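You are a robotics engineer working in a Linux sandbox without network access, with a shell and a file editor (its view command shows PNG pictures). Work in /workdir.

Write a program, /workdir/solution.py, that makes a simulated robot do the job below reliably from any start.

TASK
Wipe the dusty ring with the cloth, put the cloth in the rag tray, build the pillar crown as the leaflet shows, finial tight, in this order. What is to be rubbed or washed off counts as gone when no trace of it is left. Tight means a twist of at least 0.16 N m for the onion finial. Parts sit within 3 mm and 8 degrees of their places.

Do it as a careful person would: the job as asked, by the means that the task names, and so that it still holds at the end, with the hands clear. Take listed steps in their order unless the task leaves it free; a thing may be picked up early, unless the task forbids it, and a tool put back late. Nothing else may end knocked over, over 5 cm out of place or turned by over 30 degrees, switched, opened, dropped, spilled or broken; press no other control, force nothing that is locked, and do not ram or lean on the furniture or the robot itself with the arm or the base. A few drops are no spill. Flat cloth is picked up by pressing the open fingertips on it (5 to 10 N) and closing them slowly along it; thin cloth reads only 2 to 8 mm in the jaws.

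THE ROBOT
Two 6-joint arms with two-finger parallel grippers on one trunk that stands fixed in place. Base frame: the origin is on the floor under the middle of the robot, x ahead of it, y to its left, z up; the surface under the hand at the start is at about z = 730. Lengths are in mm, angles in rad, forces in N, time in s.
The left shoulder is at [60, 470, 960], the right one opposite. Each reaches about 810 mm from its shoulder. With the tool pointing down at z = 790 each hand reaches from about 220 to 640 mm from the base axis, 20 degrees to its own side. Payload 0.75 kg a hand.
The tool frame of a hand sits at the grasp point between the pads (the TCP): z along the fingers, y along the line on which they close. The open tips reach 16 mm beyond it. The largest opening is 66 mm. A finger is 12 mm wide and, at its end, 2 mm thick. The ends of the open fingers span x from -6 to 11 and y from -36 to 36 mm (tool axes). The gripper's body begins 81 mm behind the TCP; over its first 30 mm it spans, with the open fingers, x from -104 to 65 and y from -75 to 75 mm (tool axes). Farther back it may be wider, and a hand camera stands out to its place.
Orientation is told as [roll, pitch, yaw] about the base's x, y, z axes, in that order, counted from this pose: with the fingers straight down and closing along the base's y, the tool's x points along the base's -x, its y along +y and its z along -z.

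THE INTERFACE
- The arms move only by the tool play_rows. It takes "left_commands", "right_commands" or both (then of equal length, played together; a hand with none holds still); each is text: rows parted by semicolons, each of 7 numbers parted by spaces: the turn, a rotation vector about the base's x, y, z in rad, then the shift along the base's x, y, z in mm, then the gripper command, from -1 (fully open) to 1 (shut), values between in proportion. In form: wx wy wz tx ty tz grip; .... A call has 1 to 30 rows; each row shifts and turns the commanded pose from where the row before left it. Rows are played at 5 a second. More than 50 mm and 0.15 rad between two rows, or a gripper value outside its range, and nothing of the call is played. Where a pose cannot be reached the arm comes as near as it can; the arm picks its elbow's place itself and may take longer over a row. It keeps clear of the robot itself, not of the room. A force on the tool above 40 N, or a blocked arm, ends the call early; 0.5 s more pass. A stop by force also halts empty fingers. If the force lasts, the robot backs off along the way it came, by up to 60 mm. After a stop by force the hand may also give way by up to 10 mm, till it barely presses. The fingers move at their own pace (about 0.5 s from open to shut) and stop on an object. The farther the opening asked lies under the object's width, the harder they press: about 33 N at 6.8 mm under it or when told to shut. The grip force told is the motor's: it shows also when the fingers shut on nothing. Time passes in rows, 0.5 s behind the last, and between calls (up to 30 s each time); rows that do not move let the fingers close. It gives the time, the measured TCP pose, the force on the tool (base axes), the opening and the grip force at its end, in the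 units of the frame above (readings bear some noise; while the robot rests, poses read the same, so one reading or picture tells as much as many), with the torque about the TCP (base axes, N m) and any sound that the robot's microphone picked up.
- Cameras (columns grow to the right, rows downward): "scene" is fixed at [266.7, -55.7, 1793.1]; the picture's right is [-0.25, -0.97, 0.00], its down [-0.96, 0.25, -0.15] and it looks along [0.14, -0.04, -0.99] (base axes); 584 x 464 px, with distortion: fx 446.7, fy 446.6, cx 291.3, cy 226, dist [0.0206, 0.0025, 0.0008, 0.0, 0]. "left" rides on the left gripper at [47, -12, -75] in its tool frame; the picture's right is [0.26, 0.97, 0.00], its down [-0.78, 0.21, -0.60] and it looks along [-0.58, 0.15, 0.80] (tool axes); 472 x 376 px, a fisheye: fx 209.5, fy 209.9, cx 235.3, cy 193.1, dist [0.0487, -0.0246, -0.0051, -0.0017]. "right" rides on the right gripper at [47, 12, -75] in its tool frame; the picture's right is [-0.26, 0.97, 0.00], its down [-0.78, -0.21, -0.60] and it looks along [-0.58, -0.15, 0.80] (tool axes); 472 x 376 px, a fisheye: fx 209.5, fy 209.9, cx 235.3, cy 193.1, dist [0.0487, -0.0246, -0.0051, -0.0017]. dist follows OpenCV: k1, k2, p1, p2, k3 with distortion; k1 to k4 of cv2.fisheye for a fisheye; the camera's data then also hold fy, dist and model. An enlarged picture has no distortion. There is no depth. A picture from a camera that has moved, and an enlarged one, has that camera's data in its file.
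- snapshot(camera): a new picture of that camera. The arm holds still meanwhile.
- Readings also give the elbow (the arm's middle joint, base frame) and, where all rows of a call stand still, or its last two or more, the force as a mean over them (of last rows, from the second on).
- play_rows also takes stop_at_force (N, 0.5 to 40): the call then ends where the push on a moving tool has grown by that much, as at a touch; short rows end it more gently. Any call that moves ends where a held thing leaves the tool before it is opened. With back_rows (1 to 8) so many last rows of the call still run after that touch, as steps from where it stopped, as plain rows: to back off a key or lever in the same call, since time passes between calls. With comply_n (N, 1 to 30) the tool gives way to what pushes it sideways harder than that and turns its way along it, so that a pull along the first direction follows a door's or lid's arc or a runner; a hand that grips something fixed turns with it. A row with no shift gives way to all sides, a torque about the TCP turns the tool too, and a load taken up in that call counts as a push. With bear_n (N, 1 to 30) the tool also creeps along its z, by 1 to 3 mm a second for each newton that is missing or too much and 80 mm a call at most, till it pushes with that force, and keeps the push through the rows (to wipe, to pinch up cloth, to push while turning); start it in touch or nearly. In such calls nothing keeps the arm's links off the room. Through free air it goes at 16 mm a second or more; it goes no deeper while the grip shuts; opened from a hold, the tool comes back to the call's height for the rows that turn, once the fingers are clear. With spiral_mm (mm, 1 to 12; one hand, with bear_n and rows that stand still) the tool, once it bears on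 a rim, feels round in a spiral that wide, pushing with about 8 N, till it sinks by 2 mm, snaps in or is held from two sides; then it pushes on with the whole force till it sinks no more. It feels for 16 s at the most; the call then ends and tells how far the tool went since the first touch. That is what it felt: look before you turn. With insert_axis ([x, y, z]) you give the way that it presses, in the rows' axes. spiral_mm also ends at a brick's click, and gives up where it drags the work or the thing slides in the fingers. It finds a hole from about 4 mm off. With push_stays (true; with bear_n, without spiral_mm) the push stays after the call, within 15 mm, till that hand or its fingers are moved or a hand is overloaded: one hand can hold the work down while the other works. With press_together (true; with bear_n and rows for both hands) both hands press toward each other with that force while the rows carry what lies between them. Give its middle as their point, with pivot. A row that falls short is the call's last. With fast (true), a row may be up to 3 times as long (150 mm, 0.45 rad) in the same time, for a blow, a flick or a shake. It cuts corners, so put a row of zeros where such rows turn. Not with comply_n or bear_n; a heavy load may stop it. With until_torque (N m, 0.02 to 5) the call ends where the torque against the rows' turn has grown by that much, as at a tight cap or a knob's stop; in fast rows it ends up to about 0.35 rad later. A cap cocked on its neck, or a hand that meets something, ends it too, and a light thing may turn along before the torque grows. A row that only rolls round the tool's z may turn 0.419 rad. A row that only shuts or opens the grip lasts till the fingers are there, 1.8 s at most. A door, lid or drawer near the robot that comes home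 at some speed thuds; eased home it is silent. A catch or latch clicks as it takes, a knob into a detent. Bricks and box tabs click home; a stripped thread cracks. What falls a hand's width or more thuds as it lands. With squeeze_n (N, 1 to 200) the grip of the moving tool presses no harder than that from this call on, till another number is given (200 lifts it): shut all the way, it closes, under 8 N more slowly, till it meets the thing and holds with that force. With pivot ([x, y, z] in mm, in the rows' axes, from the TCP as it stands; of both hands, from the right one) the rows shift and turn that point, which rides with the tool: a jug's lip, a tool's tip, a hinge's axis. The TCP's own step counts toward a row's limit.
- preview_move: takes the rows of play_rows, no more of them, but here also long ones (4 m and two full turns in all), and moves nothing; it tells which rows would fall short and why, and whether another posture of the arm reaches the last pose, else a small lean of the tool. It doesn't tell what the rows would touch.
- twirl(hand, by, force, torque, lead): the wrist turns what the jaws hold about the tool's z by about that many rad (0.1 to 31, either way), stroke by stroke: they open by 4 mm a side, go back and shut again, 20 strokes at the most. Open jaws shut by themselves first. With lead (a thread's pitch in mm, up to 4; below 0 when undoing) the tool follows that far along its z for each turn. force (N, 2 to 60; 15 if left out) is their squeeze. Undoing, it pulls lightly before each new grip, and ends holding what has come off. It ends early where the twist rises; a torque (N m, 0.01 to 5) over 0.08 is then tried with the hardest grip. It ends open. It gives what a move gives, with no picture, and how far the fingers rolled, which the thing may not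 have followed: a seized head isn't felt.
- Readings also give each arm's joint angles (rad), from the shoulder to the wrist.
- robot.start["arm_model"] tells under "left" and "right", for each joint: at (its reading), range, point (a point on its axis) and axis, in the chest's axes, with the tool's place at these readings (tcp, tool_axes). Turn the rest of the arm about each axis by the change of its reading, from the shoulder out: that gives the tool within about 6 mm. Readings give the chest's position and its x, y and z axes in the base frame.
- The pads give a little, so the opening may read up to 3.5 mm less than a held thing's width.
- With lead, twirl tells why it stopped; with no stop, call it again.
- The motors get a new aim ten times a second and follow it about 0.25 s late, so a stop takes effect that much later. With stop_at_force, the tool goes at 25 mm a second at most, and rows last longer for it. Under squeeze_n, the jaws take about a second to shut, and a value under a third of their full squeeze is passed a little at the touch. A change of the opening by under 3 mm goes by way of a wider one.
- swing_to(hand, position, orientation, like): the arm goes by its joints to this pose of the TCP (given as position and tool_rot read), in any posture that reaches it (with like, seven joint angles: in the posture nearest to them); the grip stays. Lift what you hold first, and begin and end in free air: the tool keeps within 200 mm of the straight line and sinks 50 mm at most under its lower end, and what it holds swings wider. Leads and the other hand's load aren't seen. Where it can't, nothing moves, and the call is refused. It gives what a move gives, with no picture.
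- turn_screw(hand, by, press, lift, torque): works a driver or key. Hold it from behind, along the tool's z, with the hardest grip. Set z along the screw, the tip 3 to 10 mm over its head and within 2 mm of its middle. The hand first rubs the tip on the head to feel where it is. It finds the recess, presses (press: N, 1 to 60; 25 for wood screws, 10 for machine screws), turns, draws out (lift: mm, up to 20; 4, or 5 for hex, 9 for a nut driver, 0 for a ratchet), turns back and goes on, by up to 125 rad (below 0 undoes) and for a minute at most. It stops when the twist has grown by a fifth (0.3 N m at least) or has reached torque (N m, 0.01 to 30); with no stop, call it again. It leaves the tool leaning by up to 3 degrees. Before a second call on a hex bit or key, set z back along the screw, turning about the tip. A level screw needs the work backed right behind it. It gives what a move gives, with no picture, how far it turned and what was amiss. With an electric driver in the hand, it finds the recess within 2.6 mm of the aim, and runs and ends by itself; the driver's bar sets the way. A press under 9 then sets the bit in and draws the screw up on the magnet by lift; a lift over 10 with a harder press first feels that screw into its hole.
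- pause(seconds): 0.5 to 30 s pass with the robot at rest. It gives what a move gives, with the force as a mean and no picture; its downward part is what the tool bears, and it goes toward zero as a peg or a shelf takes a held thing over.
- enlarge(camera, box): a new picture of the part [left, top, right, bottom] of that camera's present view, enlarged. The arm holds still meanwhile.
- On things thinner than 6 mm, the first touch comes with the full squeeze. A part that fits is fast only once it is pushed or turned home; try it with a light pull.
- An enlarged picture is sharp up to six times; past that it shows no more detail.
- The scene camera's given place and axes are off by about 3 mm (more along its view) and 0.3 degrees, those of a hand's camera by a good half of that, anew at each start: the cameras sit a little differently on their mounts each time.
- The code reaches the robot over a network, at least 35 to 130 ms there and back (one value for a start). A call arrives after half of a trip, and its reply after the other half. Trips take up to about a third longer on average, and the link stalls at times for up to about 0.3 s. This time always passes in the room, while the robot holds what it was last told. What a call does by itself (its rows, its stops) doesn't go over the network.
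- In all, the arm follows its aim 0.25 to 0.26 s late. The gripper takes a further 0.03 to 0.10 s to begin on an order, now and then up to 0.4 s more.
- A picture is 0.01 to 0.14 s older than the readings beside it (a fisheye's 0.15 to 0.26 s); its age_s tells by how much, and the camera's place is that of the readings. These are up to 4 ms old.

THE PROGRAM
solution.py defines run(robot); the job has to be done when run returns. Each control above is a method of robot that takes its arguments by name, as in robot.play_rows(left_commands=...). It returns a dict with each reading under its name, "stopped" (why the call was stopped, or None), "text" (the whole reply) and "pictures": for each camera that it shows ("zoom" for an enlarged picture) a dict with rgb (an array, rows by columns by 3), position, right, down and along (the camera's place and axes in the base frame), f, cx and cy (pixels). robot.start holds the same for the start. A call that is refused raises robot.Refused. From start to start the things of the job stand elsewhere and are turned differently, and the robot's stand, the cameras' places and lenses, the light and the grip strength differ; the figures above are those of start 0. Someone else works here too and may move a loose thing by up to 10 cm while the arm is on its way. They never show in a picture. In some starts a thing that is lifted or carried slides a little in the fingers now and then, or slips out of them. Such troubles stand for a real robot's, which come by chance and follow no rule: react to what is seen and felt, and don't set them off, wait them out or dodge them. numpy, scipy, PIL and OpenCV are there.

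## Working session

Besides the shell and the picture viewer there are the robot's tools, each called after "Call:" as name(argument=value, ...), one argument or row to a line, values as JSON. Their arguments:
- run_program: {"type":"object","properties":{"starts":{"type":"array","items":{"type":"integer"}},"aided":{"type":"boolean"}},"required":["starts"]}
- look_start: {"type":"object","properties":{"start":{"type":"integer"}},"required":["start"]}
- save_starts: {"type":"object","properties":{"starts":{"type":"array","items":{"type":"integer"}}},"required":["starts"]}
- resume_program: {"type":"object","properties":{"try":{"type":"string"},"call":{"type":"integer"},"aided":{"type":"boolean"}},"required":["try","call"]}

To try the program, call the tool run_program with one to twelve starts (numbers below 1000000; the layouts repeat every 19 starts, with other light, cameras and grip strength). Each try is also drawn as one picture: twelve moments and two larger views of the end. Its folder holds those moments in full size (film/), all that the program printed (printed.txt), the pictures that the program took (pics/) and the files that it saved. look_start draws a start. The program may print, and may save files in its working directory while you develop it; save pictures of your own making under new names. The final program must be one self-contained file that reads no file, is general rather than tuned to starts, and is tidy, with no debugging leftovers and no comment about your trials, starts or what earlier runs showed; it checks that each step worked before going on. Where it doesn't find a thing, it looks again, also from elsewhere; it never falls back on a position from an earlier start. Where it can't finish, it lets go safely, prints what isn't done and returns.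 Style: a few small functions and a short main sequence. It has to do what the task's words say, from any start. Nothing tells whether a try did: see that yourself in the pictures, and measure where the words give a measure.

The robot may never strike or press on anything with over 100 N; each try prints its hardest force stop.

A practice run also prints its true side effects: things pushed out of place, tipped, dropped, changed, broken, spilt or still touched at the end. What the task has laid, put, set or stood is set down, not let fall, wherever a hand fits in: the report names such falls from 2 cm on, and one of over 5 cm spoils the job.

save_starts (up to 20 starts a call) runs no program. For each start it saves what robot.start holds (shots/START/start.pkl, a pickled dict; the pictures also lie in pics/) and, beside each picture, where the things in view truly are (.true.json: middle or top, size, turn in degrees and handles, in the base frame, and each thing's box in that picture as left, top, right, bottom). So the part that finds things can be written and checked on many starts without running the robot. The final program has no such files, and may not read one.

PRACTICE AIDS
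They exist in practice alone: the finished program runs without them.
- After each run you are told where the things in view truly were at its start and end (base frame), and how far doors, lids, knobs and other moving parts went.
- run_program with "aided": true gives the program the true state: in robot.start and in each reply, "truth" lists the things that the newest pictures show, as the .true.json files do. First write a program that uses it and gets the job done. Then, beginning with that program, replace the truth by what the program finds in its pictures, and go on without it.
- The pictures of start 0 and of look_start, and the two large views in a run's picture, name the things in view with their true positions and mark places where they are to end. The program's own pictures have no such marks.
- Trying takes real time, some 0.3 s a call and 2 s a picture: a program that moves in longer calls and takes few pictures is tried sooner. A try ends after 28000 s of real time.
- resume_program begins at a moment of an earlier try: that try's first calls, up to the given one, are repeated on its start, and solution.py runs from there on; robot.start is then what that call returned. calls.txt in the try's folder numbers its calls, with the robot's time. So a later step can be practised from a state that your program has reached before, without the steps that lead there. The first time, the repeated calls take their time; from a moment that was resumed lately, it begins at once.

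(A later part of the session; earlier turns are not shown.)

```bash
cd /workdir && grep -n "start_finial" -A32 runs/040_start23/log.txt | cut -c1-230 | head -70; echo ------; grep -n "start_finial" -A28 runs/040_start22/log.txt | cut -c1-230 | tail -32
```

```text
258: 341   783   start_finial finial
259- 341   783     relay finial 0
260- 341   783       pick finial cost 1.1 right tilt 35 az 59
261- 344   804         fit r26h67 q0.35 [ 559.6 -117.2  746.5] moved [-4.3  2.7  3.2] lean [ 0.3 -0.5] vs true [-3.2 -4.5  5. ] tilt 0
262- 345   806         move r [ 558.4 -120.1  864.7] err [0.3 2.  5.1] calls 1 E [ 0.6 -3.4  1.6  0.1 -0.4  0. ] w 66.0
263- 346   806         fit r26h67 q0.35 [ 559.7 -117.1  746.6] moved [0.1 0.1 0.1] lean [ 0.3 -0.3] vs true [-3.1 -4.3  5.1] tilt 0
264- 347   806          zoom q0.48 [ 559.8 -117.   746.8] moved [0.1 0.1 0.2] lean [-0.1  0.2] vs true [-3.2 -3.9  5.3] tilt 0
265- 348   810         move r [ 558.4 -119.3  788. ] err [-0.2 -0.3  0.7] calls 1 E [ 0.1  2.4 -0.   0.1 -0.4  0.1] w 66.0
266- 350   814         move r [ 558.4 -119.6  818.5] err [ 0.7 -0.   0.9] calls 1 E [ 0.1 -4.8 -2.8 -0.1  0.4 -0.1] w 39.5
267- 351   814         fit r26h67 q0.38 [ 561.2 -117.1  777.2] moved [ 0.1  0.1 -0.2] lean [-0.4  0.4] vs true [-3.  -3.8  4.7] tilt 0
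268- 352   814          zoom q0.42 [ 561.  -117.   777.6] moved [-0.2  0.1  0.3] lean [0.4 1.3] vs true [-2.8 -3.2  5.1] tilt 0
269- 352   814       set_down finial [304.1  76.2   0. ]
270- 354   820         fit r26h67 q0.35 [303.2  78.6 759.6] moved [-0.3  2.1 -0.5] lean [ 0.8 -1.1] vs true [-4.3 -1.1  3.1] tilt 1
271- 355   820          zoom q0.43 [303.5  76.7 760.2] moved [ 0.2 -1.9  0.6] lean [ 0.4 -0.6] vs true [-4.3 -2.7  3.7] tilt 1
272- 356   822         move r [304.7  72.3 788.7] err [ 0.2 -0.8 -0.4] calls 1 E [ 0.2  2.2 -1.5  0.1 -0.2  0.1] w 39.5
273- 357   824         press 3 {} went [ 0.7  2.1 -1.1] E [ 0.1  3.8 -0.6 -0.  -0.4 -0.1] w 39.5 []
274- 359   828         move r [305.3  73.  876. ] err [-0.1  0.6  3.4] calls 1 E [-0.3 -4.2 -2.6 -0.1  0.4 -0.1] w 65.5
275- 359   828     pick finial cost 0.0 left tilt 0 az -60
276- 362   843       fit r26h67 q0.44 [307.5  74.4 741.7] moved [ 3.4 -1.8 -0.3] lean [-0.1  0.3] vs true [-1.5 -5.5  0.2] tilt 0
277- 363   845       move l [307.5  74.5 853.7] err [-1.1  0.5 -1.2] calls 1 E [ 0.1  2.5 -1.9  0.  -0.4 -0. ] w 66.1
278- 364   845       fit r26h67 q0.44 [307.4  74.6 742.3] moved [-0.1  0.2  0.6] lean [-0.3  0.6] vs true [-1.8 -5.1  0.8] tilt 0
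279- 365   845        zoom q0.44 [307.7  75.2 742.4] moved [0.3 0.6 0.1] lean [-0.5  0.3] vs true [-1.6 -4.6  0.9] tilt 0
280- 366   849       move l [307.4  75.4 777.4] err [ 0.5 -3.1  1.9] calls 1 E [-0.2  2.6  2.2 -0.1 -0.4 -0.1] w 66.1
281- 368   852       move l [308.1  72.4 808.8] err [1.5 1.2 1.2] calls 1 E [-0.1 -4.8 -2.9 -0.1  0.4 -0.1] w 39.1
282- 369   852       fit r26h67 q0.37 [309.3  75.8 775.2] moved [ 0.9 -0.3  2.1] lean [-0.8  1.5] vs true [-2.1 -5.3  2.7] tilt 0
283- 370   852        zoom q0.50 [309.8  75.9 775.2] moved [ 0.4  0.1 -0.1] lean [-1.1  1.4] vs true [-1.9 -5.3  2.7] tilt 0
284- 372   856     fit r26h67 q0.37 [417.5  62.9 902.1] moved [-0.2  0.4 -0.7] lean [ 0.9 -1.2] vs true [-1.  -4.8  0.6] tilt 2
285- 373   856      zoom q0.47 [417.7  63.3 902.3] moved [0.2 0.4 0.2] lean [ 0.7 -2.1] vs true [-0.9 -5.   0.8] tilt 2
286- 373   856     fit r30h149 q0.52 [430.6 113.4 742. ] moved [ 1.3  0.7 -0. ] lean [0. 0.] vs true [-1.4 -4.6  0.5] tilt 0
287- 374   856      zoom q0.53 [428.6 113.6 743.9] moved [-1.9  0.2  2. ] lean [ 0.6 -0.2] vs true [-2.6 -4.6  2.4] tilt 0
288- 375   862     move l [429.  110.6 946.3] err [ 2.4  2.5 -2. ] calls 1 E [-0.2 -4.2  1.6  0.1 -0.5 -0. ] w 39.1
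289- 376   863     move l [429.  110.6 939.3] err [0.2 0.5 1. ] calls 1 E [ 0.2 -3.7  1.6  0.1 -0.4 -0. ] w 39.1
290- 377   865     move l [428.9 110.6 932.3] err [-1.6 -2.   0.4] calls 1 E [ 0.3  2.   1.3 -0.1 -0.2  0. ] w 39.1
------
289- 389   864   survey
290- 398   867 crown finial
291- 398   867   slide_plate 525
292: 398   867   start_finial finial
293- 398   867     relay finial 0
294- 398   867       pick finial cost 0.2 right tilt 20 az 50
295- 401   883         fit r26h67 q0.36 [ 537.  -232.1  743.6] moved [ 1.9 -1.2  2.4] lean [-0.1 -0.7] vs true [1.9 9.5 2.1] tilt 0
296- 402   885         move r [ 536.8 -232.7  862.2] err [-0.7 -0.4 -1.1] calls 1 E [-0.2  2.4  1.9  0.1 -0.3  0. ] w 66.2
297- 403   885         fit r26h67 q0.35 [ 536.7 -232.   743.9] moved [-0.3  0.1  0.3] lean [-0.2 -1.1] vs true [1.6 9.3 2.4] tilt 0
298- 404   885          zoom q0.49 [ 536.3 -232.2  744.4] moved [-0.3 -0.2  0.5] lean [-0.1 -0.1] vs true [1.3 9.7 2.9] tilt 0
299- 405   889         move r [ 536.2 -232.4  786. ] err [ 1.  -0.9 -0.7] calls 1 E [ 0.4  2.4  1.7  0.1 -0.4  0. ] w 66.2
300- 407   892         move r [ 537.  -232.7  815.1] err [-0.6  0.4  0.7] calls 1 E [-0.  -4.5 -2.6 -0.   0.4  0. ] w 40.0
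301- 408   892         fit r26h67 q0.41 [ 535.8 -233.1  775. ] moved [-0.8 -1.1  0.1] lean [0.8 1. ] vs true [2.3 9.4 2.5] tilt 0
302- 409   892          zoom q0.46 [ 536.5 -232.3  774.8] moved [ 0.7  0.8 -0.2] lean [-0.2  0.1] vs true [2.4 9.8 2.3] tilt 0
303- 409   892       set_down finial [308.9  39.5   0. ]
304- 411   898         fit r26h67 q0.41 [308.3  36.5 762.7] moved [-0.3 -1.   0.2] lean [0.8 1.9] vs true [1.8 9.6 1.2] tilt 1
305- 412   898          zoom q0.46 [308.4  37.2 763. ] moved [0.  0.7 0.3] lean [0.4 1. ] vs true [1.6 9.8 1.5] tilt 1
306- 413   900         move r [309.   39.5 787.5] err [-0.9 -1.4 -2.6] calls 1 E [-0.   1.8  1.6  0.  -0.4  0. ] w 40.0
307- 414   903         press 3 {} went [ 0.4  1.3 -0.9] E [ 0.   3.9  1.6 -0.   0.3  0. ] w 40.0 []
308- 416   907         move r [307.4  38.  873.4] err [ 0.5 -1.3 -0.1] calls 1 E [ 0.3 -4.  -2.4 -0.   0.4 -0. ] w 66.1
309- 416   907     pick finial cost 0.0 left tilt 0 az -60
310- 419   922       fit r26h67 q0.42 [308.9  39.5 741.4] moved [-0.   0.  -0.6] lean [-0.4  0.6] vs true [ 1.6  9.9 -0.1] tilt 0
311- 420   924       move l [308.6  39.9 853.4] err [0.5 0.1 0.4] calls 1 E [ 0.   2.5  1.8  0.  -0.4 -0. ] w 66.0
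312- 421   924       fit r26h67 q0.41 [309.1  39.3 741.2] moved [ 0.2 -0.2 -0.1] lean [-0.5  1.1] vs true [ 1.8 10.  -0.3] tilt 0
313- 422   924        zoom q0.40 [309.6  39.9 742.4] moved [0.5 0.6 1.1] lean [-0.9  0.3] vs true [ 2.  10.1  0.9] tilt 0
314- 423   927       move l [309.   40.1 777.4] err [-0.4  0.5  0. ] calls 1 E [ 0.2  2.6  1.6 -0.  -0.4  0. ] w 66.0
315- 425   931       move l [308.   40.6 806.1] err [ 0.9 -0.9  1.6] calls 1 E [-0.1 -5.  -2.   0.1  0.2  0.1] w 36.6
316- 426   931       fit r26h67 q0.37 [309.7  40.8 774.9] moved [-0.2  1.8  2.2] lean [-0.2 -0.8] vs true [ 1.6 10.3  1.4] tilt 1
317- 427   931        zoom q0.46 [310.4  39.7 775. ] moved [ 0.8 -1.1  0.2] lean [-1.2  0.9] vs true [ 1.7 10.2  1.5] tilt 1
318- 429   935     fit r26h67 q0.41 [432.6  51.4 902.7] moved [-0.9 -1.3  1.2] lean [1.7 2.3] vs true [1.6 9.8 1.1] tilt 3
319- 430   935      zoom q0.44 [432.3  51.7 902.4] moved [-0.3  0.3 -0.3] lean [2.7 1.3] vs true [1.9 9.4 0.9] tilt 3
320- 430   935     fit r30h149 q0.47 [427.8  99.2 741.3] moved [ 0.3 -0.8 -0.7] lean [ 0. -0.] vs true [ 0.8 10.2 -0.2] tilt 0
```

```bash
cd /workdir && cat dev/brief.sh dev/tr.py dev/load.py dev/mock.py dev/sub.py; ls runs/040_start22 | head -30; cat runs/040_start22/printed.txt | head
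```

```text
#!/bin/bash
# key lines of a run's log
grep -v " move \| zoom\| fit r\|  slide_plate\|  flip \|TEXT" runs/$1/log.txt | sed 's/; the commanded pose is now the measured one//; s/ E \[[^]]*\]//; s/ {} / /; s/ \[\]$//' | awk '{k=$0; sub(/^ *[0-9]+ +[0-9]+ +/,"",k); if (k!=p) print; p=k}' | cut -c1-${2:-150}
import pickle,sys,numpy as np
# tr.py run first last side name...
s,l=pickle.load(open('/workdir/runs/%s/rec.pkl'%sys.argv[1],'rb')); a,b=int(sys.argv[2]),int(sys.argv[3]); h=sys.argv[4]
for i in range(a-1,b):
    n,k,o=l[i]
    if n!='play_rows': continue
    print(i+1,o[h+'_position'],np.round(np.degrees(o[h+'_tool_rot'])).astype(int),'F',o[h+'_wrist_force'],'w',o[h+'_width'],{x:y for x,y in k.items() if 'comm' not in x and 'axis' not in x} or '',[(t['name'][:6],[int(v) for v in t['centre']],t.get('tilt')) for t in o.get('truth',[]) if any(w in t['name'] for w in sys.argv[5:]) and 'centre' in t])
import glob,pickle,json,sys,os
os.chdir('/workdir')
for f in sorted(glob.glob('src/[a-y]_*.py')): exec(compile(open(f).read(),f,'exec'))
np.set_printoptions(precision=2, suppress=True, linewidth=170)
class Fake:
    def __init__(s,n): s.start=pickle.load(open(f'shots/{n}/start.pkl','rb'))
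def truth_at(s):
    t={}
    for c in ['scene','left','right']:
        for th in json.load(open(f'shots/{s%19}/pics/000_{c}.true.json'))['things']:
            if 'centre' in th: t[(th['name'],tuple(th['centre']))]=th
    return list(t.values())
def draw(v,P,s=2,col=(255,0,255),im=None,pose=None):
    if im is None: im=cv2.resize(v.rgb[...,::-1].astype(np.uint8),None,fx=s,fy=s,interpolation=cv2.INTER_CUBIC)
    for u in v.project(np.reshape(P,(-1,3)),pose):
        if np.abs(u).max()<3000: cv2.circle(im,(int(round((u[0]+.5)*s-.5)),int(round((u[1]+.5)*s-.5))),1 if s>1.5 else 0,col,-1)
    return im
def sheet(ims,cols,out='/tmp/a.png',sc=1):
    H=max(i.shape[0] for i in ims);W=max(i.shape[1] for i in ims); S=np.zeros((-(-len(ims)//cols)*H,cols*W,3),np.uint8)
    for k,i in enumerate(ims): S[k//cols*H:k//cols*H+i.shape[0],k%cols*W:k%cols*W+i.shape[1]]=i
    cv2.imwrite(out,cv2.resize(S,None,fx=sc,fy=sc,interpolation=cv2.INTER_AREA))
class Replay:
    def __init__(s,d):
        s.start,s.log=pickle.load(open(d+'/rec.pkl','rb'))
    def snapshot(s,camera): return s.log[0][2]
    def enlarge(s,camera,box): return min((l for l in s.log if l[0]=='enlarge'),key=lambda l:np.abs(np.subtract(l[1]['box'],box)).sum())[2]
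class Replay2:
    """replays a full call log; enlarge returns the nearest recorded box of that camera"""
    def __init__(s,d):
        s.start,s.log=pickle.load(open(d+'/rec.pkl','rb')); s.seq=[l for l in s.log if l[0]!='enlarge']
    def enlarge(s,camera,box): return min((l for l in s.log if l[0]=='enlarge' and l[1]['camera']==camera),key=lambda l:np.abs(np.subtract(l[1]['box'],box)).sum())[2]
    def __getattr__(s,n):
        def f(**k):
            if not s.seq: raise Trouble('log ended')
            l=s.seq.pop(0); assert l[0]==n,(l[0],n); return l[2]
        return f
class Replay3:
    """moves return the last reading before the next recorded snapshot"""
    def __init__(s,d):
        s.start,s.log=pickle.load(open(d+'/rec.pkl','rb')); s.snaps=[i for i,l in enumerate(s.log) if l[0]=='snapshot']; s.k=0
    def play_rows(s,**k):
        i=s.snaps[min(s.k,len(s.snaps)-1)]
        return dict(next(l[2] for l in s.log[i::-1] if l[0]=='play_rows'),stopped=None)
    def snapshot(s,camera):
        l=s.log[s.snaps[s.k]]; s.k+=1; assert l[1]['camera']==camera,(l[1],camera); return l[2]
    def enlarge(s,camera,box):
        i=s.snaps[s.k-1]; j=next((j for j in range(i,len(s.log)) if s.log[j][0]=='play_rows'),len(s.log))
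        return min((l for l in s.log[i:j] if l[0]=='enlarge' and l[1]['camera']==camera),key=lambda l:np.abs(np.subtract(l[1]['box'],box)).sum())[2]
    def goto(s,n,b):
        """make call number n (1-based, a snapshot) the next one"""
        s.k=s.snaps.index(n-1); r=s.play_rows()
        for a in b.arms: a.read(r)
def replayed(d):
    R=Replay3(d); b=Bench(R); find_board(b,View(R.start['pictures']['scene']))
    for a in b.arms: calibrate(b,a)
    return b
# offline mock: python3 dev/mock.py layouts...   (runs solution.py's run() with ideal motion and stubbed vision)
import sys,os,pickle,json,time,shutil
sys.argv,ARGS=sys.argv[:1],sys.argv[1:]
exec(open('/workdir/dev/truebench.py').read().split("if __name__")[0])
_tb=true_bench
TB={int(s):_tb(int(s)) for s in ARGS}
src=open('/workdir/solution.py').read().replace('# ---- dev harness','exec(STUBS)\n# ---- dev harness')
STUBS='''
COMPLIANCE=COMPLIANCE*0
def shoulder_load(q): return 0
def locate(view,solid,guesses,*a,**k): return Sighting(50,.5,guesses[0])
def refine(view,solid,pose,*a,**k): return Sighting(50,.5,pose)
def calibrate(b,a): a.swing(PARK)
def find_board(b,v): M.b=b; b.board=Block(*M.T.board)
def survey(b):
    for a in b.arms: a.opening=0; a.swing(overview(a))
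    if b.plate is None:
        b.tray,b.plate,b.cloth=[Block(*x) for x in (M.T.tray,M.T.plate,M.T.cloth)]
        for p,t in zip(b.parts,M.T.parts): p.pose=t.pose
def find_tray(b,v): return b.tray
def find_cloth(b,v): return b.cloth or b.tray
def sheen(r): return .3
_V=View.__init__; _C={}
def _vi(self,picture,pose=None,camera='scene'):
    if not _C: _V(self,picture,pose,camera); _C.update(vars(self))
    vars(self).update(_C); self.covers=[]; self.camera=camera; self.clear=self.clear.copy()
    if pose: self.eye,self.axes=pose
View.__init__=_vi
'''
class Mock:
    Refused=RuntimeError
    def __init__(s,n):
        s.start=Fake(n).start; s.T=TB[n]; s.t=0; s.b=None; s.A={a.side:a for a in s.T.arms}; s.w={'left':66.,'right':66.}
        s.cmd={k:a.forward(a.q) for k,a in s.A.items()}; s.q={k:a.q for k,a in s.A.items()}; s.low=[]; s.holding={}
    def reply(s):
        o={'t':s.t,'stopped':None,'text':'','pictures':{}}
        for k,a in s.A.items(): o.update({k+'_joint angles':np.insert(s.q[k],2,0),k+'_position':a.forward(s.q[k])[0],k+'_width':s.w[k],k+'_wrist_force':[0,0,0],k+'_ft_torque':[0,0,.35],k+'_finger_force':30})
        return o
    def snapshot(s,camera): return {'pictures':{camera:s.start['pictures'][camera]}}
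    def enlarge(s,camera,box): assert box[2]>box[0] and box[3]>box[1]; return {'pictures':{'zoom':s.start['pictures']['scene']}}
    def twirl(s,hand,**k): s.t+=20; s.w[hand]=50; return dict(s.reply(),text='the twist rose',stopped='twist')
    def pause(s,seconds): s.t+=seconds; return s.reply()
    def play_rows(s,**k):
        side='left' if 'left_commands' in k else 'right'; a=s.A[side]; arm=getattr(s.b,side); b=s.b
        rows=np.array([r.split() for r in k[side+'_commands'].split(';')],float); assert 1<=len(rows)<=30; s.t+=len(rows)*.2+.6
        for r in rows:
            assert norm(r[3:6])<=50 and (norm(r[:3])<=.15) and -1<=r[6]<=1,r
            s.cmd[side]=s.cmd[side][0]+r[3:6],turn(r[:3])@s.cmd[side][1]
            q=a.solve(*s.cmd[side]); assert q is not None,('unreachable',s.cmd[side][0])
            if q[4]<.25 or abs(q[3])>3 or abs(q[5])>3: s.low.append((len(G['RB'][0].log),'wrist',round(q[4],2)))
            if b.plate:
                pts=arm.body(q,np.vstack(G['fingers'](s.w[side])+G['PALM']+b.load(arm)))
                room=G['clearance']([x for x in G['obstacles'](b,pillar=False)[:4]],pts)
                other=b.arms[side=='left']; op=other.body(other.q,np.vstack(G['PALM'])); gap=norm(arm.body(q,np.vstack(G['PALM']))[::3,None]-op[::2]).min()
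                if room<0 or gap<24: s.low.append((len(G['RB'][0].log),round(room),round(gap)))
        held=[p for p in b.parts if p.holder is arm]
        if k.get('bear_n') and held:
            foot=compose(a.forward(q),held[0].pose)[0]
            floor=BOARD+(b.stack_height() if norm(level(foot-b.plate.centre))<9 else 0)
            s.cmd[side]=s.cmd[side][0]-UP*min(foot[2]-floor,80 if k.get('spiral_mm') else 3.2*len(rows)),s.cmd[side][1]; q=a.solve(*s.cmd[side])
        s.q[side]=q; w=(1-r[6])*33; p=a.forward(s.q[side])[0]
        if w>=s.w[side] or w>30: s.holding[side]=0
        if w<5 and not s.holding.get(side):
            near=[(norm(p-(compose(x.holder.pose(),x.pose) if x.holder else x.pose)[0]-UP*x.solid.pinch*.5),2*x.solid.radius-4) for x in b.parts if x.pose]
            if b.plate: near+=[(norm(p-level(b.plate.centre,820))+5,24.5)]
            if b.plate and b.finial.fitted: near+=[(norm(p-level(b.plate.centre,912)),40)]
            if b.cloth: near+=[(norm(p-level(b.cloth.centre,760)),2.5)]
            d,ww=min(near+[(45,0)]); s.holding[side]=ww
        s.w[side]=max(w,s.holding.get(side,0))
        if k.get('until_torque'):
            s.n=getattr(s,'n',0)+1
            if s.n>6: return dict(s.reply(),stopped='torque')
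        return s.reply()
for n in TB:
    d='/tmp/mock%d'%n; shutil.rmtree(d,ignore_errors=True); os.makedirs(d); os.chdir('/workdir'); M=Mock(n); os.chdir(d)
    G={'STUBS':STUBS,'M':M}; t0=time.time(); exec(compile(src,'/workdir/solution.py','exec'),G); G['_overlay']=lambda *a:0
    G['run'](M); L=open('log.txt').read()
    print(n,'t %.0f calls %d cpu %.0f'%(M.t,len(G['RB'][0].log),time.time()-t0),'relays',L.count('relay'),'low',{k:(r,g) for k,r,g in M.low})
    if 'Traceback' in L: print(L[L.index('Traceback'):][-500:])
import os
def _p(f): return next(p for p in (f if f[0]=='/' else '/workdir/'+f,'/workdir/src/'+f,'/workdir/dev/'+f) if os.path.exists(p))
def sub(f,a,b,c=1):
    f=_p(f); s=open(f).read(); assert a in s,(f,a); open(f,'w').write(s.replace(a,b,c))
def cut(f,a,b,new=''):
    f=_p(f); s=open(f).read(); i=s.index(a); j=s.index(b,i) if b else len(s); open(f,'w').write(s[:i]+new+s[j:])
calls.txt
film
film.png
log.txt
ov_044_r12h149.jpg
ov_051_r12h149.jpg
ov_053_r30h24.jpg
ov_103_r30h24.jpg
ov_105_r30h24.jpg
ov_106_Zr30h24.jpg
ov_110_r30h24.jpg
ov_111_Zr30h24.jpg
ov_113_r30h24.jpg
ov_114_Zr30h24.jpg
ov_120_r30h24.jpg
ov_122_r30h24.jpg
ov_123_Zr30h24.jpg
ov_127_r30h24.jpg
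ov_128_Zr30h24.jpg
ov_133_r30h24.jpg
ov_145_r30h24.jpg
ov_146_Zr30h24.jpg
ov_152_r30h24.jpg
ov_153_Zr30h24.jpg
ov_159_r30h24.jpg
ov_160_Zr30h24.jpg
ov_166_r30h24.jpg
ov_167_Zr30h24.jpg
ov_178_r30h24.jpg
ov_179_Zr30h24.jpg
```

```bash
cd /workdir && sed -n 290,330p runs/040_start23/log.txt | cut -c1-260; echo; sed -n 320,345p runs/040_start22/log.txt | cut -c1-260; python3 dev/tr.py 040_start23 372 392 left finial plate
```

```text
 377   865     move l [428.9 110.6 932.3] err [-1.6 -2.   0.4] calls 1 E [ 0.3  2.   1.3 -0.1 -0.2  0. ] w 39.1
 378   867     press 5 {} went [-0.3 -2.9 -6.5] E [-0.2  3.9  2.9  0.1  0.1  0. ] w 39.1 []
 378   867     height 146.81040009350556
 380   872     height 147.40771014539678
 380   872   tighten
 381   873     TEXT heard: thud
 384   884     fit r26h67 q0.02 [438.5 107.5 879.3] moved [ 7.9 -5.8 -3.7] lean [-0. -0.] vs true [-94.5 126.5 150.8] tilt 102
 384   884     TROUBLE the finial is not where it was
 384   884   TROUBLE the finial is not where it was
 384   884 take_stock
 390   895   move l [429.2 105.4 940. ] err [-0.7  0.2  0.9] calls 1 E [-0.2 -4.4 -2.8  0.1  0.4  0. ] w 65.8
 391   901   survey
 396   903 crown finial
 396   903   slide_plate 525
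 397   911   tighten
 400   918     fit r26h67 q0.05 [438.8 110.1 878.2] moved [ 7.8 -3.9 -4.8] lean [ 0. -0.] vs true [-94.2 129.1 149.7] tilt 102
 400   918     TROUBLE the finial is not where it was
 400   918   TROUBLE the finial is not where it was
 400   918 take_stock
 406   925   move l [428.5 114.7 940. ] err [-0.8 -0.2 -1.4] calls 1 E [-0.3 -3.9 -2.6  0.1  0.4  0. ] w 65.9
 407   931   survey
 412   934 crown finial
 412   934   slide_plate 525
 413   941   tighten
 416   947     fit r26h67 q0.03 [439.  110.6 878.7] moved [ 8.  -4.4 -4.3] lean [-0.  0.] vs true [-94.  129.6 150.2] tilt 102
 416   947     TROUBLE the finial is not where it was
 416   947   TROUBLE the finial is not where it was
 416   947 take_stock
 422   955   move l [428.7 116.5 940. ] err [-0.4 -0.6  0.8] calls 1 E [-0.2 -3.7 -2.6  0.1  0.4 -0. ] w 65.9
 423   961   survey
 428   963 crown finial
 428   963   slide_plate 525
 429   971   tighten
 432   978     fit r26h67 q0.03 [439.1 109.7 878.6] moved [ 8.1 -5.3 -4.4] lean [-0.  0.] vs true [-93.9 128.7 150.1] tilt 102
 432   978     TROUBLE the finial is not where it was
 432   978   TROUBLE the finial is not where it was
 432   978 take_stock
 438   985   move l [429.4 115.5 940. ] err [-0.1  0.7 -0.3] calls 1 E [ 0.1 -4.1 -2.8 -0.1  0.5  0. ] w 65.8
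 439   991   survey
 444   994 crown finial
 444   994   slide_plate 525

 430   935     fit r30h149 q0.47 [427.8  99.2 741.3] moved [ 0.3 -0.8 -0.7] lean [ 0. -0.] vs true [ 0.8 10.2 -0.2] tilt 0
 431   935      zoom q0.52 [427.6  99.4 742.1] moved [-0.2  0.2  0.9] lean [ 0.1 -0.1] vs true [ 0.7 10.3  0.6] tilt 0
 432   941     move l [426.7  99.1 940.8] err [ 0.4 -1.  -1.6] calls 1 E [-0.1 -4.5  1.  -0.1 -0.4  0. ] w 36.1
 433   943     move l [426.7  99.1 933.8] err [0.1 0.3 0.6] calls 1 E [-0.3 -4.5  1.1 -0.1 -0.4  0. ] w 36.1
 434   944     move l [426.6  99.1 926.8] err [ 0.2  1.3 -0.9] calls 1 E [ 0.1  2.2  1.6 -0.  -0.4  0. ] w 36.1
 435   947     press 5 {} went [ 0.5 -1.7 -7.2] E [-0.   3.6  2.7 -0.   0.4  0. ] w 36.3 []
 435   947     height 144.94513266170134
 437   954     height 142.9763452480239
 437   954   tighten
 441   965     fit r26h67 q0.45 [429.2  96.2 886.8] moved [ 1.4 -3.   3.8] lean [ 0. -0.] vs true [0.3 9.2 1.3] tilt 0
 442   968     move l [429.2  96.2 919.8] err [-1.1  1.6  0.5] calls 1 E [-0.2 -4.7 -2.4  0.1  0.5 -0. ] w 65.8
 446   986     rolled False -2.847 0.045 [428.5  98.6 922.3] 38.0
 450   998     fit r26h67 q0.43 [427.2  99.1 884.7] moved [-2.   2.9  1.7] lean [ 0.1 -0. ] vs true [-0.7 10.1  0.2] tilt 0
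 451  1001     move l [427.2  99.1 917.7] err [0.1 1.2 1.8] calls 1 E [ 0.1 -4.1  1.3 -0.1 -0.4 -0. ] w 66.2
 455  1020     rolled False -2.833 0.019 [426.9 101.7 917.9] 36.7
 459  1031     fit r26h67 q0.40 [426. 102. 884.] moved [-1.2  2.9  1. ] lean [0.1 0. ] vs true [ 0.1 10.   0.5] tilt 0
 460  1033     move l [426. 102. 917.] err [0.6 0.5 3.2] calls 1 E [-0.5 -3.8  1.4  0.1 -0.4 -0. ] w 65.8
 464  1052     rolled False -2.840 0.069 [424.5 103.5 917.7] 38.3
 468  1063     fit r26h67 q0.46 [423.4 103.8 882.7] moved [-2.7  1.9 -0.3] lean [0.1 0. ] vs true [-0.6  9.9  0.2] tilt 0
 469  1065     move l [423.4 103.8 915.7] err [ 0.4 -0.3  1.2] calls 1 E [ 0.2 -3.8  1.4 -0.1 -0.3  0. ] w 66.4
 473  1083     rolled False -2.845 0.027 [422.2 105.3 915.4] 37.3
 477  1095     fit r26h67 q0.42 [421.7 105.1 881.7] moved [-1.6  1.2 -1.3] lean [ 0.1 -0. ] vs true [-0.2 10.1  0.2] tilt 0
 478  1097     move l [421.7 105.1 914.7] err [0.2 0.5 2.3] calls 1 E [-0.3 -3.8  0.2 -0.   0.5 -0. ] w 65.7
 482  1114     rolled False -2.841 0.055 [420.5 106.9 917.2] 38.7
 486  1126     fit r26h67 q0.43 [420.  107.1 880.6] moved [-1.7  2.1 -2.4] lean [ 0.1 -0. ] vs true [ 0.1 10.1  0.1] tilt 0
 487  1128     move l [420.  107.1 913.6] err [ 1.  -0.4  2. ] calls 1 E [ 0.2 -1.4  1.  -0.1  0.2  0. ] w 65.8
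375 [431.4, 115.0, 944.6] [ -1  -4 -97] F [19.9, -18.6, 1.7] w 39.1  [('pillar', [432, 118, 816], 0), ('onion ', [434, 121, 941], 1)]
376 [429.2, 113.0, 940.6] [ -1  -4 -98] F [15.9, -14.8, 0.4] w 39.1  [('pillar', [432, 118, 816], 0), ('onion ', [432, 119, 937], 0)]
377 [427.4, 110.5, 933.1] [ -1  -5 -98] F [-0.5, 1.1, 3.4] w 39.1  [('pillar', [432, 118, 816], 0), ('onion ', [430, 116, 930], 0)]
378 [427.2, 107.6, 926.6] [  0  -5 -98] F [-0.7, 0.5, 7.0] w 39.1 {'bear_n': 5} [('pillar', [432, 118, 816], 0), ('onion ', [430, 113, 923], 5)]
379 [427.7, 108.0, 926.9] [  0  -5 -98] F [1.9, -2.1, -2.5] w 39.1  [('pillar', [432, 118, 816], 0), ('onion ', [430, 113, 924], 5)]
380 [428.0, 105.7, 927.1] [  6   2 155] F [-2.7, 2.2, 3.1] w 39.2 {'bear_n': 3, 'until_torque': 0.1} [('pillar', [432, 118, 816], 0), ('onion ', [433, 106, 924], 2)]
381 [428.4, 106.2, 927.0] [  6   2 155] F [0.6, 0.3, 3.7] w 65.8  [('pillar', [432, 118, 816], 0), ('onion ', [533, 3, 762], 101)]
382 [428.0, 107.2, 926.9] [-5  3 17] F [-16.8, 16.1, -3.1] w 65.8  [('pillar', [432, 118, 816], 0), ('onion ', [533, -19, 762], 102)]
383 [429.8, 107.0, 926.8] [  4   4 122] F [1.5, -1.6, 3.2] w 65.8  [('pillar', [432, 118, 816], 0), ('onion ', [533, -19, 762], 102)]
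385 [429.7, 107.0, 926.5] [  4   4 122] F [1.1, -0.6, 4.0] w 65.8 {'squeeze_n': 200} [('pillar', [432, 118, 816], 0), ('onion ', [533, -19, 762], 102)]
386 [429.7, 107.0, 926.3] [  4   4 122] F [1.3, 0.1, 3.4] w 65.8 {'squeeze_n': 200} [('pillar', [432, 118, 816], 0), ('onion ', [533, -19, 762], 102)]
387 [429.7, 107.2, 926.4] [  4   4 122] F [0.2, -0.6, 2.9] w 65.8  [('pillar', [432, 118, 816], 0), ('onion ', [533, -19, 762], 102)]
388 [429.5, 107.3, 925.5] [  4   4 122] F [-0.3, 0.2, 2.3] w 65.8  [('pillar', [432, 118, 816], 0), ('onion ', [533, -19, 762], 102)]
389 [429.5, 107.3, 925.4] [  4   4 122] F [-0.3, 0.8, 1.9] w 65.8  [('pillar', [432, 118, 816], 0), ('onion ', [533, -19, 762], 102)]
390 [428.6, 107.5, 941.5] [  4   4 121] F [-1.2, 0.1, -9.0] w 65.8  [('pillar', [432, 118, 816], 0), ('onion ', [533, -19, 762], 102)]
391 [378.7, 171.4, 1078.0] [-3  1  2] F [16.0, -15.6, 8.7] w 65.8  [('pillar', [432, 118, 816], 0), ('onion ', [533, -19, 762], 102)]
392 [377.7, 172.1, 1079.6] [-3  1  2] F [17.3, -16.2, 10.4] w 0.0  [('pillar', [432, 118, 816], 0), ('onion ', [533, -19, 762], 102)]
```

```bash
cd /workdir && for r in 040_start22 040_start19 040_start23; do echo == $r; grep -n "thread" -A14 runs/$r/log.txt | grep "move l\|press\|seat\|thread\|zoom" | cut -c1-200 | sed 's/ E \[[^]]*\]//' | head -48; done
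```

```text
== 040_start22
92: 175   394   thread dusty ring
94- 179   410      zoom q0.27 [513.7  41.8 904. ] moved [ 0.2 -0.   0. ] lean [-0.8  0.2] vs true [ 1.5 10.9  1. ] tilt 1
96- 180   410      zoom q0.13 [514.7  38.6 741.3] moved [ 0.1  0.3 -0.1] lean [-0.2 -0. ] vs true [ 2.4 10.6 -0.2] tilt 0
97- 181   415     move l [509.6  38.2 893.2] err [-1.6  0.8 -5.7] calls 1 w 58.3
98- 182   417     move l [509.7  38.2 886.2] err [ 0.5 -0.  -0.9] calls 1 w 58.3
99- 183   418     move l [509.7  38.2 879.2] err [ 0.  -0.3  0.4] calls 1 w 58.3
100- 184   421     press 5 {} went [ 0.2 -0.4 -3.1] w 58.3 []
102- 185   429     press 6 {'spiral_mm': 4} went [ -1.5   1.1 -85.6] w 58.3 ['the left tool went since the first touch: [-1.2, 1.0, -85.4]']
103- 186   432     press 11 {} went [  1.3  -1.4 -15.7] w 58.3 []
104- 187   434     press 7 {} went [ 0.1 -0.1  0. ] w 58.3 []
105- 187   434     seat 1.8071909144299525
106- 189   437     move l [511.   37.7 819.5] err [ 1.  -3.6  4.5] calls 1 w 66.2
119: 200   457   thread first band
121- 204   468      zoom q0.51 [513.2  38.7 901.8] moved [-1.1  0.4  0.6] lean [ 0.5 -0.3] vs true [ 1.3 10.6  0.8] tilt 1
123- 205   468      zoom q0.38 [515.2  36.6 743.7] moved [-0.2 -0.2  2.1] lean [-0.2  0.1] vs true [ 1.  10.7  2.2] tilt 0
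124- 206   472     move l [509.4  36.8 919.3] err [-1.  -0.1 -2.4] calls 1 w 34.9
125- 207   474     move l [509.4  36.8 912.3] err [-0.6 -0.6  1. ] calls 1 w 34.9
126- 208   475     move l [509.4  36.8 905.3] err [-0.2 -0.7  0.3] calls 1 w 34.9
127- 209   478     press 5 {} went [ -0.7   1.  -27.3] w 34.9 []
128- 210   481     move l [508.5  37.1 808.3] err [ 0.4  0.2 -1.5] calls 1 w 34.9
129- 211   483     press 7 {} went [ 1.4 -1.2 -7.4] w 34.8 []
130- 211   483     seat -0.8780215864729826
131- 213   486     move l [508.7  35.8 828.1] err [1.6 0.6 2.8] calls 1 w 54.7
159: 253   558   thread globe
161- 256   566      zoom q0.39 [513.5  37.9 903.3] moved [-0.3  0.3  0.4] lean [ 0.6 -0.2] vs true [ 0.7 10.8  1.3] tilt 1
163- 257   566      zoom q0.34 [515.8  35.9 743.3] moved [-0.3  0.3  1.9] lean [0.1 0.1] vs true [ 1.9 10.   1.8] tilt 0
164- 258   570     move l [511.4  37.  931.1] err [-0.7  0.1 -1.9] calls 1 w 52.1
165- 259   572     move l [511.3  37.  924.1] err [-0.1  0.8 -0.8] calls 1 w 52.1
166- 260   574     move l [511.3  37.  917.1] err [ 0.1  0.6 -1.1] calls 1 w 52.1
167- 261   576     press 5 {} went [ 0.6 -1.4 -6. ] w 52.3 []
170- 263   582     press 6 {'spiral_mm': 4} went [ -1.4   0.9 -23.4] w 52.3 []
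171- 264   584     press 11 {} went [  1.3  -1.6 -17.2] w 52.3 []
172- 265   586     move l [511.8  35.5 836. ] err [0.  0.  0.5] calls 1 w 52.3
173- 266   588     press 7 {} went [ 0.7 -1.  -8.6] w 52.3 []
188: 279   609   thread second band
190- 283   619      zoom q0.51 [513.1  36.  896.9] moved [-0.7  0.5  0.4] lean [ 0.9 -0.2] vs true [ 1.2 10.9  0.9] tilt 1
192- 284   619      zoom q0.14 [518.2  33.9 742.7] moved [ 1.9  0.2 -0.3] lean [0.2 0. ] vs true [1.5 9.9 1.2] tilt 0
193- 285   624     move l [514.6  34.5 923.5] err [-0.7 -1.4 -1.3] calls 1 w 34.8
194- 286   625     move l [514.6  34.5 916.5] err [ 0.4 -0.3 -0.4] calls 1 w 34.8
195- 287   627     move l [514.6  34.5 909.5] err [-0.3  0.6 -1. ] calls 1 w 34.8
196- 288   629     press 5 {} went [ 0.9 -1.5 -5.9] w 34.8 []
199- 290   636     press 6 {'spiral_mm': 4} went [ -1.3   0.5 -36.7] w 34.8 []
200- 291   638     press 11 {} went [ 3.4 -3.1 -1.2] w 34.8 []
201- 292   640     press 7 {} went [ 0.1  0.1 -0.3] w 34.8 []
202- 292   640     seat 0.15754325583361606
254: 351   770   thread bright ring
256- 355   780      zoom q0.22 [516.   33.7 898.1] moved [0.7 0.1 0.2] lean [-2.9  1.6] vs true [ 0.4 10.1  2. ] tilt 177
258- 356   780      zoom q0.36 [521.2  31.3 743.9] moved [-0.7  1.3  1.7] lean [ 0.3 -0.2] vs true [ 1.6 11.1  2.4] tilt 0
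== 040_start19
51: 106   240   thread dusty ring
58- 130   292      zoom q0.37 [402.8 109.2 770.1] moved [ 0.2 -0.1 -0.1] lean [-0.   0.1] vs true [-2.2  3.2  2.1] tilt 1
59- 131   296     move l [403.8 105.5 766.2] err [-0.5  0.4 -0.5] calls 1 w 58.6
60- 132   298     press 3 {} went [ 1.1 -1.3 -2.3] w 58.6 []
61- 134   302     move l [405.5 105.2 812.2] err [ 1.5 -3.2  5.1] calls 1 w 66.0
74: 144   316   thread dusty ring
76- 147   324      zoom q0.31 [563.5  45.7 900.3] moved [-0.   0.1  0.1] lean [ 4.2 -3.8] vs true [-2.6  2.9  2.3] tilt 6
78- 148   324      zoom q0.38 [566.2  42.9 744.3] moved [-0.1  1.3  2.2] lean [-0.1  0. ] vs true [-1.9  3.   2.8] tilt 0
79- 149   329     move l [563.5  44.6 894.4] err [-0.3 -0.5 -2.5] calls 1 w 58.5
80- 150   330     move l [563.5  44.6 887.4] err [-0.9 -0.2 -0.6] calls 1 w 58.5
81- 151   332     move l [563.5  44.6 880.4] err [-0.   0.5 -0.4] calls 1 w 58.5
82- 152   334     press 5 {} went [ 2.6 -1.6 -3.1] w 58.5 []
84- 153   345     press 6 {'spiral_mm': 4} went [ -1.6   0.9 -85.8] w 58.5 ['the left tool went since the first touch: [-1.1, 1.0, -86.1]']
85- 154   347     press 11 {} went [  1.3  -1.2 -16.8] w 58.5 []
86- 155   350     press 7 {} went [ 0.1 -0.2  0. ] w 58.5 []
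87- 155   350     seat -0.25932100325587726
88- 157   353     move l [568.7  44.1 818.4] err [ 2.7 -0.4  8.5] calls 1 w 65.9
101: 167   368   thread first band
103- 170   375      zoom q0.50 [562.  41. 900.] moved [-0.3  1.   0.5] lean [-0.7 -1.5] vs true [-2.1  2.8  2. ] tilt 2
105- 171   375      zoom q0.47 [567.9  41.5 744.6] moved [-0.7  1.6  2.6] lean [-0.1 -0.1] vs true [-2.2  3.4  3.1] tilt 0
106- 172   379     move l [564.5  44.8 918.8] err [ 0.1  0.5 -0.9] calls 1 w 34.8
107- 173   381     move l [564.5  44.8 911.8] err [-0.3  1.2 -3.6] calls 1 w 34.8
108- 174   382     move l [564.5  44.8 904.8] err [ 0.7  1.1 -1.6] calls 1 w 34.8
109- 175   385     press 5 {} went [ -0.  -1. -25.] w 34.8 []
110- 176   388     move l [565.2  44.9 807.8] err [-0.3 -0.4  1.2] calls 1 w 34.8
111- 177   390     press 7 {} went [  1.2  -0.9 -10.1] w 35.1 []
112- 177   390     seat -0.7892357410378281
113- 179   394     move l [564.7  45.1 826.1] err [ 2.2 -1.3  8.1] calls 1 w 55.0
126: 189   409   thread globe
128- 192   417      zoom q0.37 [565.9  39.8 899.4] moved [-0.3  0.6  0.4] lean [ 0.7 -0.4] vs true [-2.8  3.6  2.4] tilt 1
130- 193   417      zoom q0.47 [568.4  41.5 744.9] moved [-0.6  1.9  2.4] lean [ 0.4 -0.5] vs true [-2.1  3.8  3.4] tilt 0
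131- 194   423     move l [566.1  43.3 931.5] err [-1.6 -0.5 -2.7] calls 1 w 52.2
132- 195   424     move l [566.   43.3 924.5] err [ 0.2 -0.4 -3.8] calls 1 w 52.2
133- 196   426     move l [566.   43.4 917.5] err [-0.2  0.3 -0.7] calls 1 w 52.2
134- 197   428     press 5 {} went [ 1.7 -0.8 -6.9] w 52.2 []
137- 199   433     press 6 {'spiral_mm': 4} went [ -1.6   0.8 -18.4] w 52.2 []
138- 200   435     press 11 {} went [  1.7  -1.2 -14.1] w 52.2 []
139- 201   437     move l [567.6  42.5 836.3] err [0.1 0.1 0. ] calls 1 w 52.2
140- 202   440     press 7 {} went [ 1.5 -1.5 -9. ] w 52.2 []
155: 214   458   thread second band
157- 217   463      zoom q0.48 [568.2  41.6 896.7] moved [-0.3  0.9  0.6] lean [ 0.5 -0.4] vs true [-2.7  3.6  2.7] tilt 1
159- 218   463      zoom q0.34 [571.6  38.1 745. ] moved [-1.1  2.6  2.8] lean [ 0.3 -0.2] vs true [-3.1  3.8  3.5] tilt 0
160- 219   468     move l [569.2  40.3 920. ] err [ 0.8  1.6 -1.2] calls 1 w 34.7
161- 220   470     move l [569.2  40.4 913. ] err [-0.7 -0.3 -5.4] calls 1 w 34.7
162- 221   471     move l [569.1  40.4 906. ] err [-0.3 -1.8  3.4] calls 1 w 34.7
163- 222   474     press 5 {} went [ 1.5  0.  -5.5] w 34.7 []
166- 224   486     press 6 {'spiral_mm': 4} went [ -3.4   2.8 -20.1] w 34.7 []
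167- 225   489     press 11 {} went [ 2.9 -2.1 -9.4] w 34.7 []
== 040_start23
48:  99   229   thread dusty ring
50- 103   246      zoom q0.30 [496.4  77.2 904.6] moved [0.1 0.1 0.5] lean [-1.3  0.6] vs true [-1.8 -3.7  0.6] tilt 2
52- 104   246      zoom q0.32 [500.7  77.  739.6] moved [ 0.5 -0.  -0.3] lean [ 0.1 -0.1] vs true [-2.2 -3.  -1.9] tilt 0
53- 105   251     move l [499.4  75.6 891.7] err [ 1.8 -0.7 -1.7] calls 1 w 58.6
54- 106   253     move l [499.3  75.6 884.7] err [ 0.2  0.6 -1.7] calls 1 w 58.6
55- 107   255     move l [499.3  75.6 877.7] err [-0.1  0.1 -1.2] calls 1 w 58.6
56- 108   257     press 5 {} went [ -0.6  -0.4 -26.8] w 58.6 []
57- 109   260     move l [498.7  75.4 780. ] err [ 1.5 -0.8  8.8] calls 1 w 58.6
58- 110   262     press 7 {} went [-0.  -0.   0.1] w 58.6 []
59- 110   262     seat 16.88566499026001
83: 149   333   thread dusty ring
85- 152   339      zoom q0.30 [504.   79.4 902.2] moved [-0.3  0.1 -0. ] lean [ 0.7 -0. ] vs true [-2.9 -3.6  0.2] tilt 0
87- 153   339      zoom q0.41 [500.7  76.1 743.5] moved [-1.  -0.5  2. ] lean [ 0.2 -0. ] vs true [-3.1 -4.   2. ] tilt 0
88- 154   344     move l [496.9  73.9 894.7] err [-2.5 -1.4  0.5] calls 1 w 58.6
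89- 155   346     move l [496.9  73.9 887.7] err [-1.5 -2.   0.6] calls 1 w 58.6
90- 156   348     move l [496.9  73.9 880.7] err [ 0.  -0.3  0.4] calls 1 w 58.6
91- 157   350     press 5 {} went [ -0.6   0.6 -29. ] w 58.6 []
92- 158   353     move l [496.3  74.2 783. ] err [-0.2  0.8 -0.7] calls 1 w 58.6
93- 159   355     press 7 {} went [ 1.3 -1.  -8.6] w 58.6 []
94- 159   355     seat -1.27419059698218
95- 161   358     move l [498.1  72.5 817.3] err [ 2.3 -2.3  5. ] calls 1 w 65.9
108: 172   378   thread first band
110- 176   389      zoom q0.48 [500.4  76.7 905.4] moved [-0.8  0.   0.6] lean [ 0.6 -0.1] vs true [-2.6 -3.4  1.4] tilt 0
112- 177   389      zoom q0.42 [501.1  76.1 743.8] moved [-2.2  0.2  2.7] lean [ 0.2 -0.1] vs true [-2.6 -3.1  2.3] tilt 0
113- 178   393     move l [498.9  74.3 919. ] err [0.2 0.2 0.3] calls 1 w 34.6
114- 179   394     move l [498.9  74.3 912. ] err [-0.7 -0.7  0.1] calls 1 w 34.6
115- 180   396     move l [498.8  74.4 905. ] err [-0.1 -1.6  0.8] calls 1 w 34.6
116- 181   398     press 5 {} went [ 0.8  0.7 -8.7] w 34.7 []
118- 182   408     press 6 {'spiral_mm': 4} went [ -0.9   0.4 -84.6] w 34.7 ['the left tool went since the first touch: [-0.4, 0.3, -84.3]']
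119- 183   411     press 11 {} went [  1.7  -1.4 -13.8] w 34.7 []
120- 184   413     press 7 {} went [ 0.1  0.  -0.1] w 34.6 []
121- 184   413     seat -1.2526641749104783
122- 186   416     move l [498.7  73.2 825.5] err [ 0.1 -1.3  3.7] calls 1 w 54.6
135: 197   438   thread globe
137- 201   451      zoom q0.39 [500.   75.2 901.6] moved [1.8 0.7 0. ] lean [ 0.8 -0.3] vs true [-3.7 -2.9  1.6] tilt 1
139- 202   451      zoom q0.40 [504.1  73.9 744. ] moved [-0.2 -0.8  2.8] lean [0.  0.1] vs true [-1.8 -3.9  2.5] tilt 0
140- 203   456     move l [500.5  72.5 930.7] err [-0.8 -0.  -2.3] calls 1 w 52.4
141- 204   457     move l [500.5  72.5 923.7] err [ 0.1 -0.3 -2.1] calls 1 w 52.4
142- 205   459     move l [500.5  72.5 916.7] err [-0.2  1.3 -2.9] calls 1 w 52.4
143- 206   461     press 5 {} went [ 0.8 -2.  -4.1] w 52.1 []
146- 208   469     press 6 {'spiral_mm': 4} went [ -1.1   0.7 -17.9] w 52.1 []
147- 209   471     press 11 {} went [  1.6  -2.  -10.8] w 52.1 []
148- 210   473     move l [501.5  70.6 835.6] err [-0.4 -0.1  4.3] calls 1 w 52.1
149- 211   476     press 7 {} went [  0.2  -0.5 -13.5] w 52.1 []
164: 223   492   thread second band
166- 226   497      zoom q0.49 [503.9  77.8 903.8] moved [-1.1 -0.1  0.6] lean [ 0.6 -0.5] vs true [-3.  -3.3  1.8] tilt 1
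168- 227   497      zoom q0.37 [506.   72.  743.6] moved [1.  0.6 0.6] lean [ 0.1 -0. ] vs true [-2.8 -3.   2.1] tilt 0
169- 228   502     move l [499.9  69.5 918. ] err [-0.7 -1.  -2.2] calls 1 w 34.5
```

```bash
cd /workdir && cat dev/jt.py; python3 dev/jt.py 040_start23 371 380 left; python3 dev/jt.py 040_start22 430 436 left
```

```text
exec(open('/workdir/dev/load.py').read())
# jt.py run first last side : commanded vs actual joint changes (mrad) and efforts
R=Replay3('runs/'+sys.argv[1]); a,b=int(sys.argv[2]),int(sys.argv[3]); h=sys.argv[4]; arm=Arm(R,h)
np.set_printoptions(precision=2,suppress=True,linewidth=200)
for i in range(b):
    n,k,o=R.log[i]
    if n!='play_rows': continue
    q0,e0=arm.q,arm.effort; arm.read(o)
    if i<a-1 or h+'_commands' not in k: continue
    rows=np.array([r.split() for r in k[h+'_commands'].split(';')],float); p,M=arm.command(q0,e0); c0=arm.solve(p,M)
    for r in rows: p,M=p+r[3:6],turn(r[:3])@M
    dc=arm.solve(p,M)-c0
    print(i+1,len(rows),'cmd',np.round(dc*1000,1),'act',np.round((arm.q-q0)*1000,1),'E',arm.effort,k.get('bear_n',''))
371 12 cmd [-159.7  171.9 -694.5   -6.4  596.8 -858.8] act [-153.5  141.2 -712.3    0.   609.  -847. ] E [-0.04  1.49 -2.12 -0.06  0.32 -0.05] 
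375 17 cmd [ -94.1 -188.3  248.4   22.7 -118.4 -102.8] act [ -97.5 -147.4  237.7   16.  -112.  -104. ] E [-0.23 -4.22  1.61  0.11 -0.45 -0.04] 
376 5 cmd [  7.4   0.2  16.7   5.2 -18.9   0.2] act [  3.9  -0.9  15.2   5.  -17.   -2. ] E [ 0.18 -3.74  1.58  0.09 -0.38 -0.02] 
377 5 cmd [  1.5  46.2  18.    0.5 -23.3   4.2] act [  3.4   1.8  22.6   7.  -30.    2. ] E [ 0.3   1.99  1.3  -0.06 -0.18  0.04] 
378 9 cmd [0. 0. 0. 0. 0. 0.] act [  4.6   4.7  14.1   0.  -28.    0. ] E [-0.2   3.88  2.93  0.15  0.1   0.03] 5
379 3 cmd [  1.  -31.   -9.4  -1.3  -1.1  -1.5] act [-1.2 -0.4 -0.2  0.   0.   0. ] E [-0.33 -1.41 -0.46 -0.08 -0.14 -0.04] 
380 13 cmd [   -0.      0.     -0.      0.      0.  -1879.4] act [   -0.4    -3.4     6.1     9.    -16.  -1884. ] E [-0.12  2.15  0.72 -0.    0.06 -0.07] 3
432 15 cmd [ -31.3 -282.5  434.2  -52.1 -205.7  -17.9] act [ -31.  -233.7  415.7  -49.  -191.   -23. ] E [-0.09 -4.55  1.   -0.09 -0.41  0.03] 
433 5 cmd [  0.4  -7.7  31.   -2.8 -26.9   6. ] act [ -1.2  -7.   28.5   0.  -26.    2. ] E [-0.33 -4.46  1.1  -0.07 -0.4   0.04] 
434 5 cmd [  4.7  50.8  19.3  -3.1 -21.7   4.7] act [  0.3   0.9  26.9  -5.  -28.    5. ] E [ 0.15  2.17  1.62 -0.01 -0.4   0.03] 
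435 9 cmd [0. 0. 0. 0. 0. 0.] act [  1.4   4.8  15.6   0.  -28.    0. ] E [-0.02  3.55  2.66 -0.02  0.44  0.04] 5
436 3 cmd [  0.1 -29.1  -8.6   0.2  -4.8  -1.8] act [-0.1 -0.2 -0.2  0.   0.   0. ] E [ 0.06 -1.68 -1.73 -0.09 -0.21  0.01] 
```

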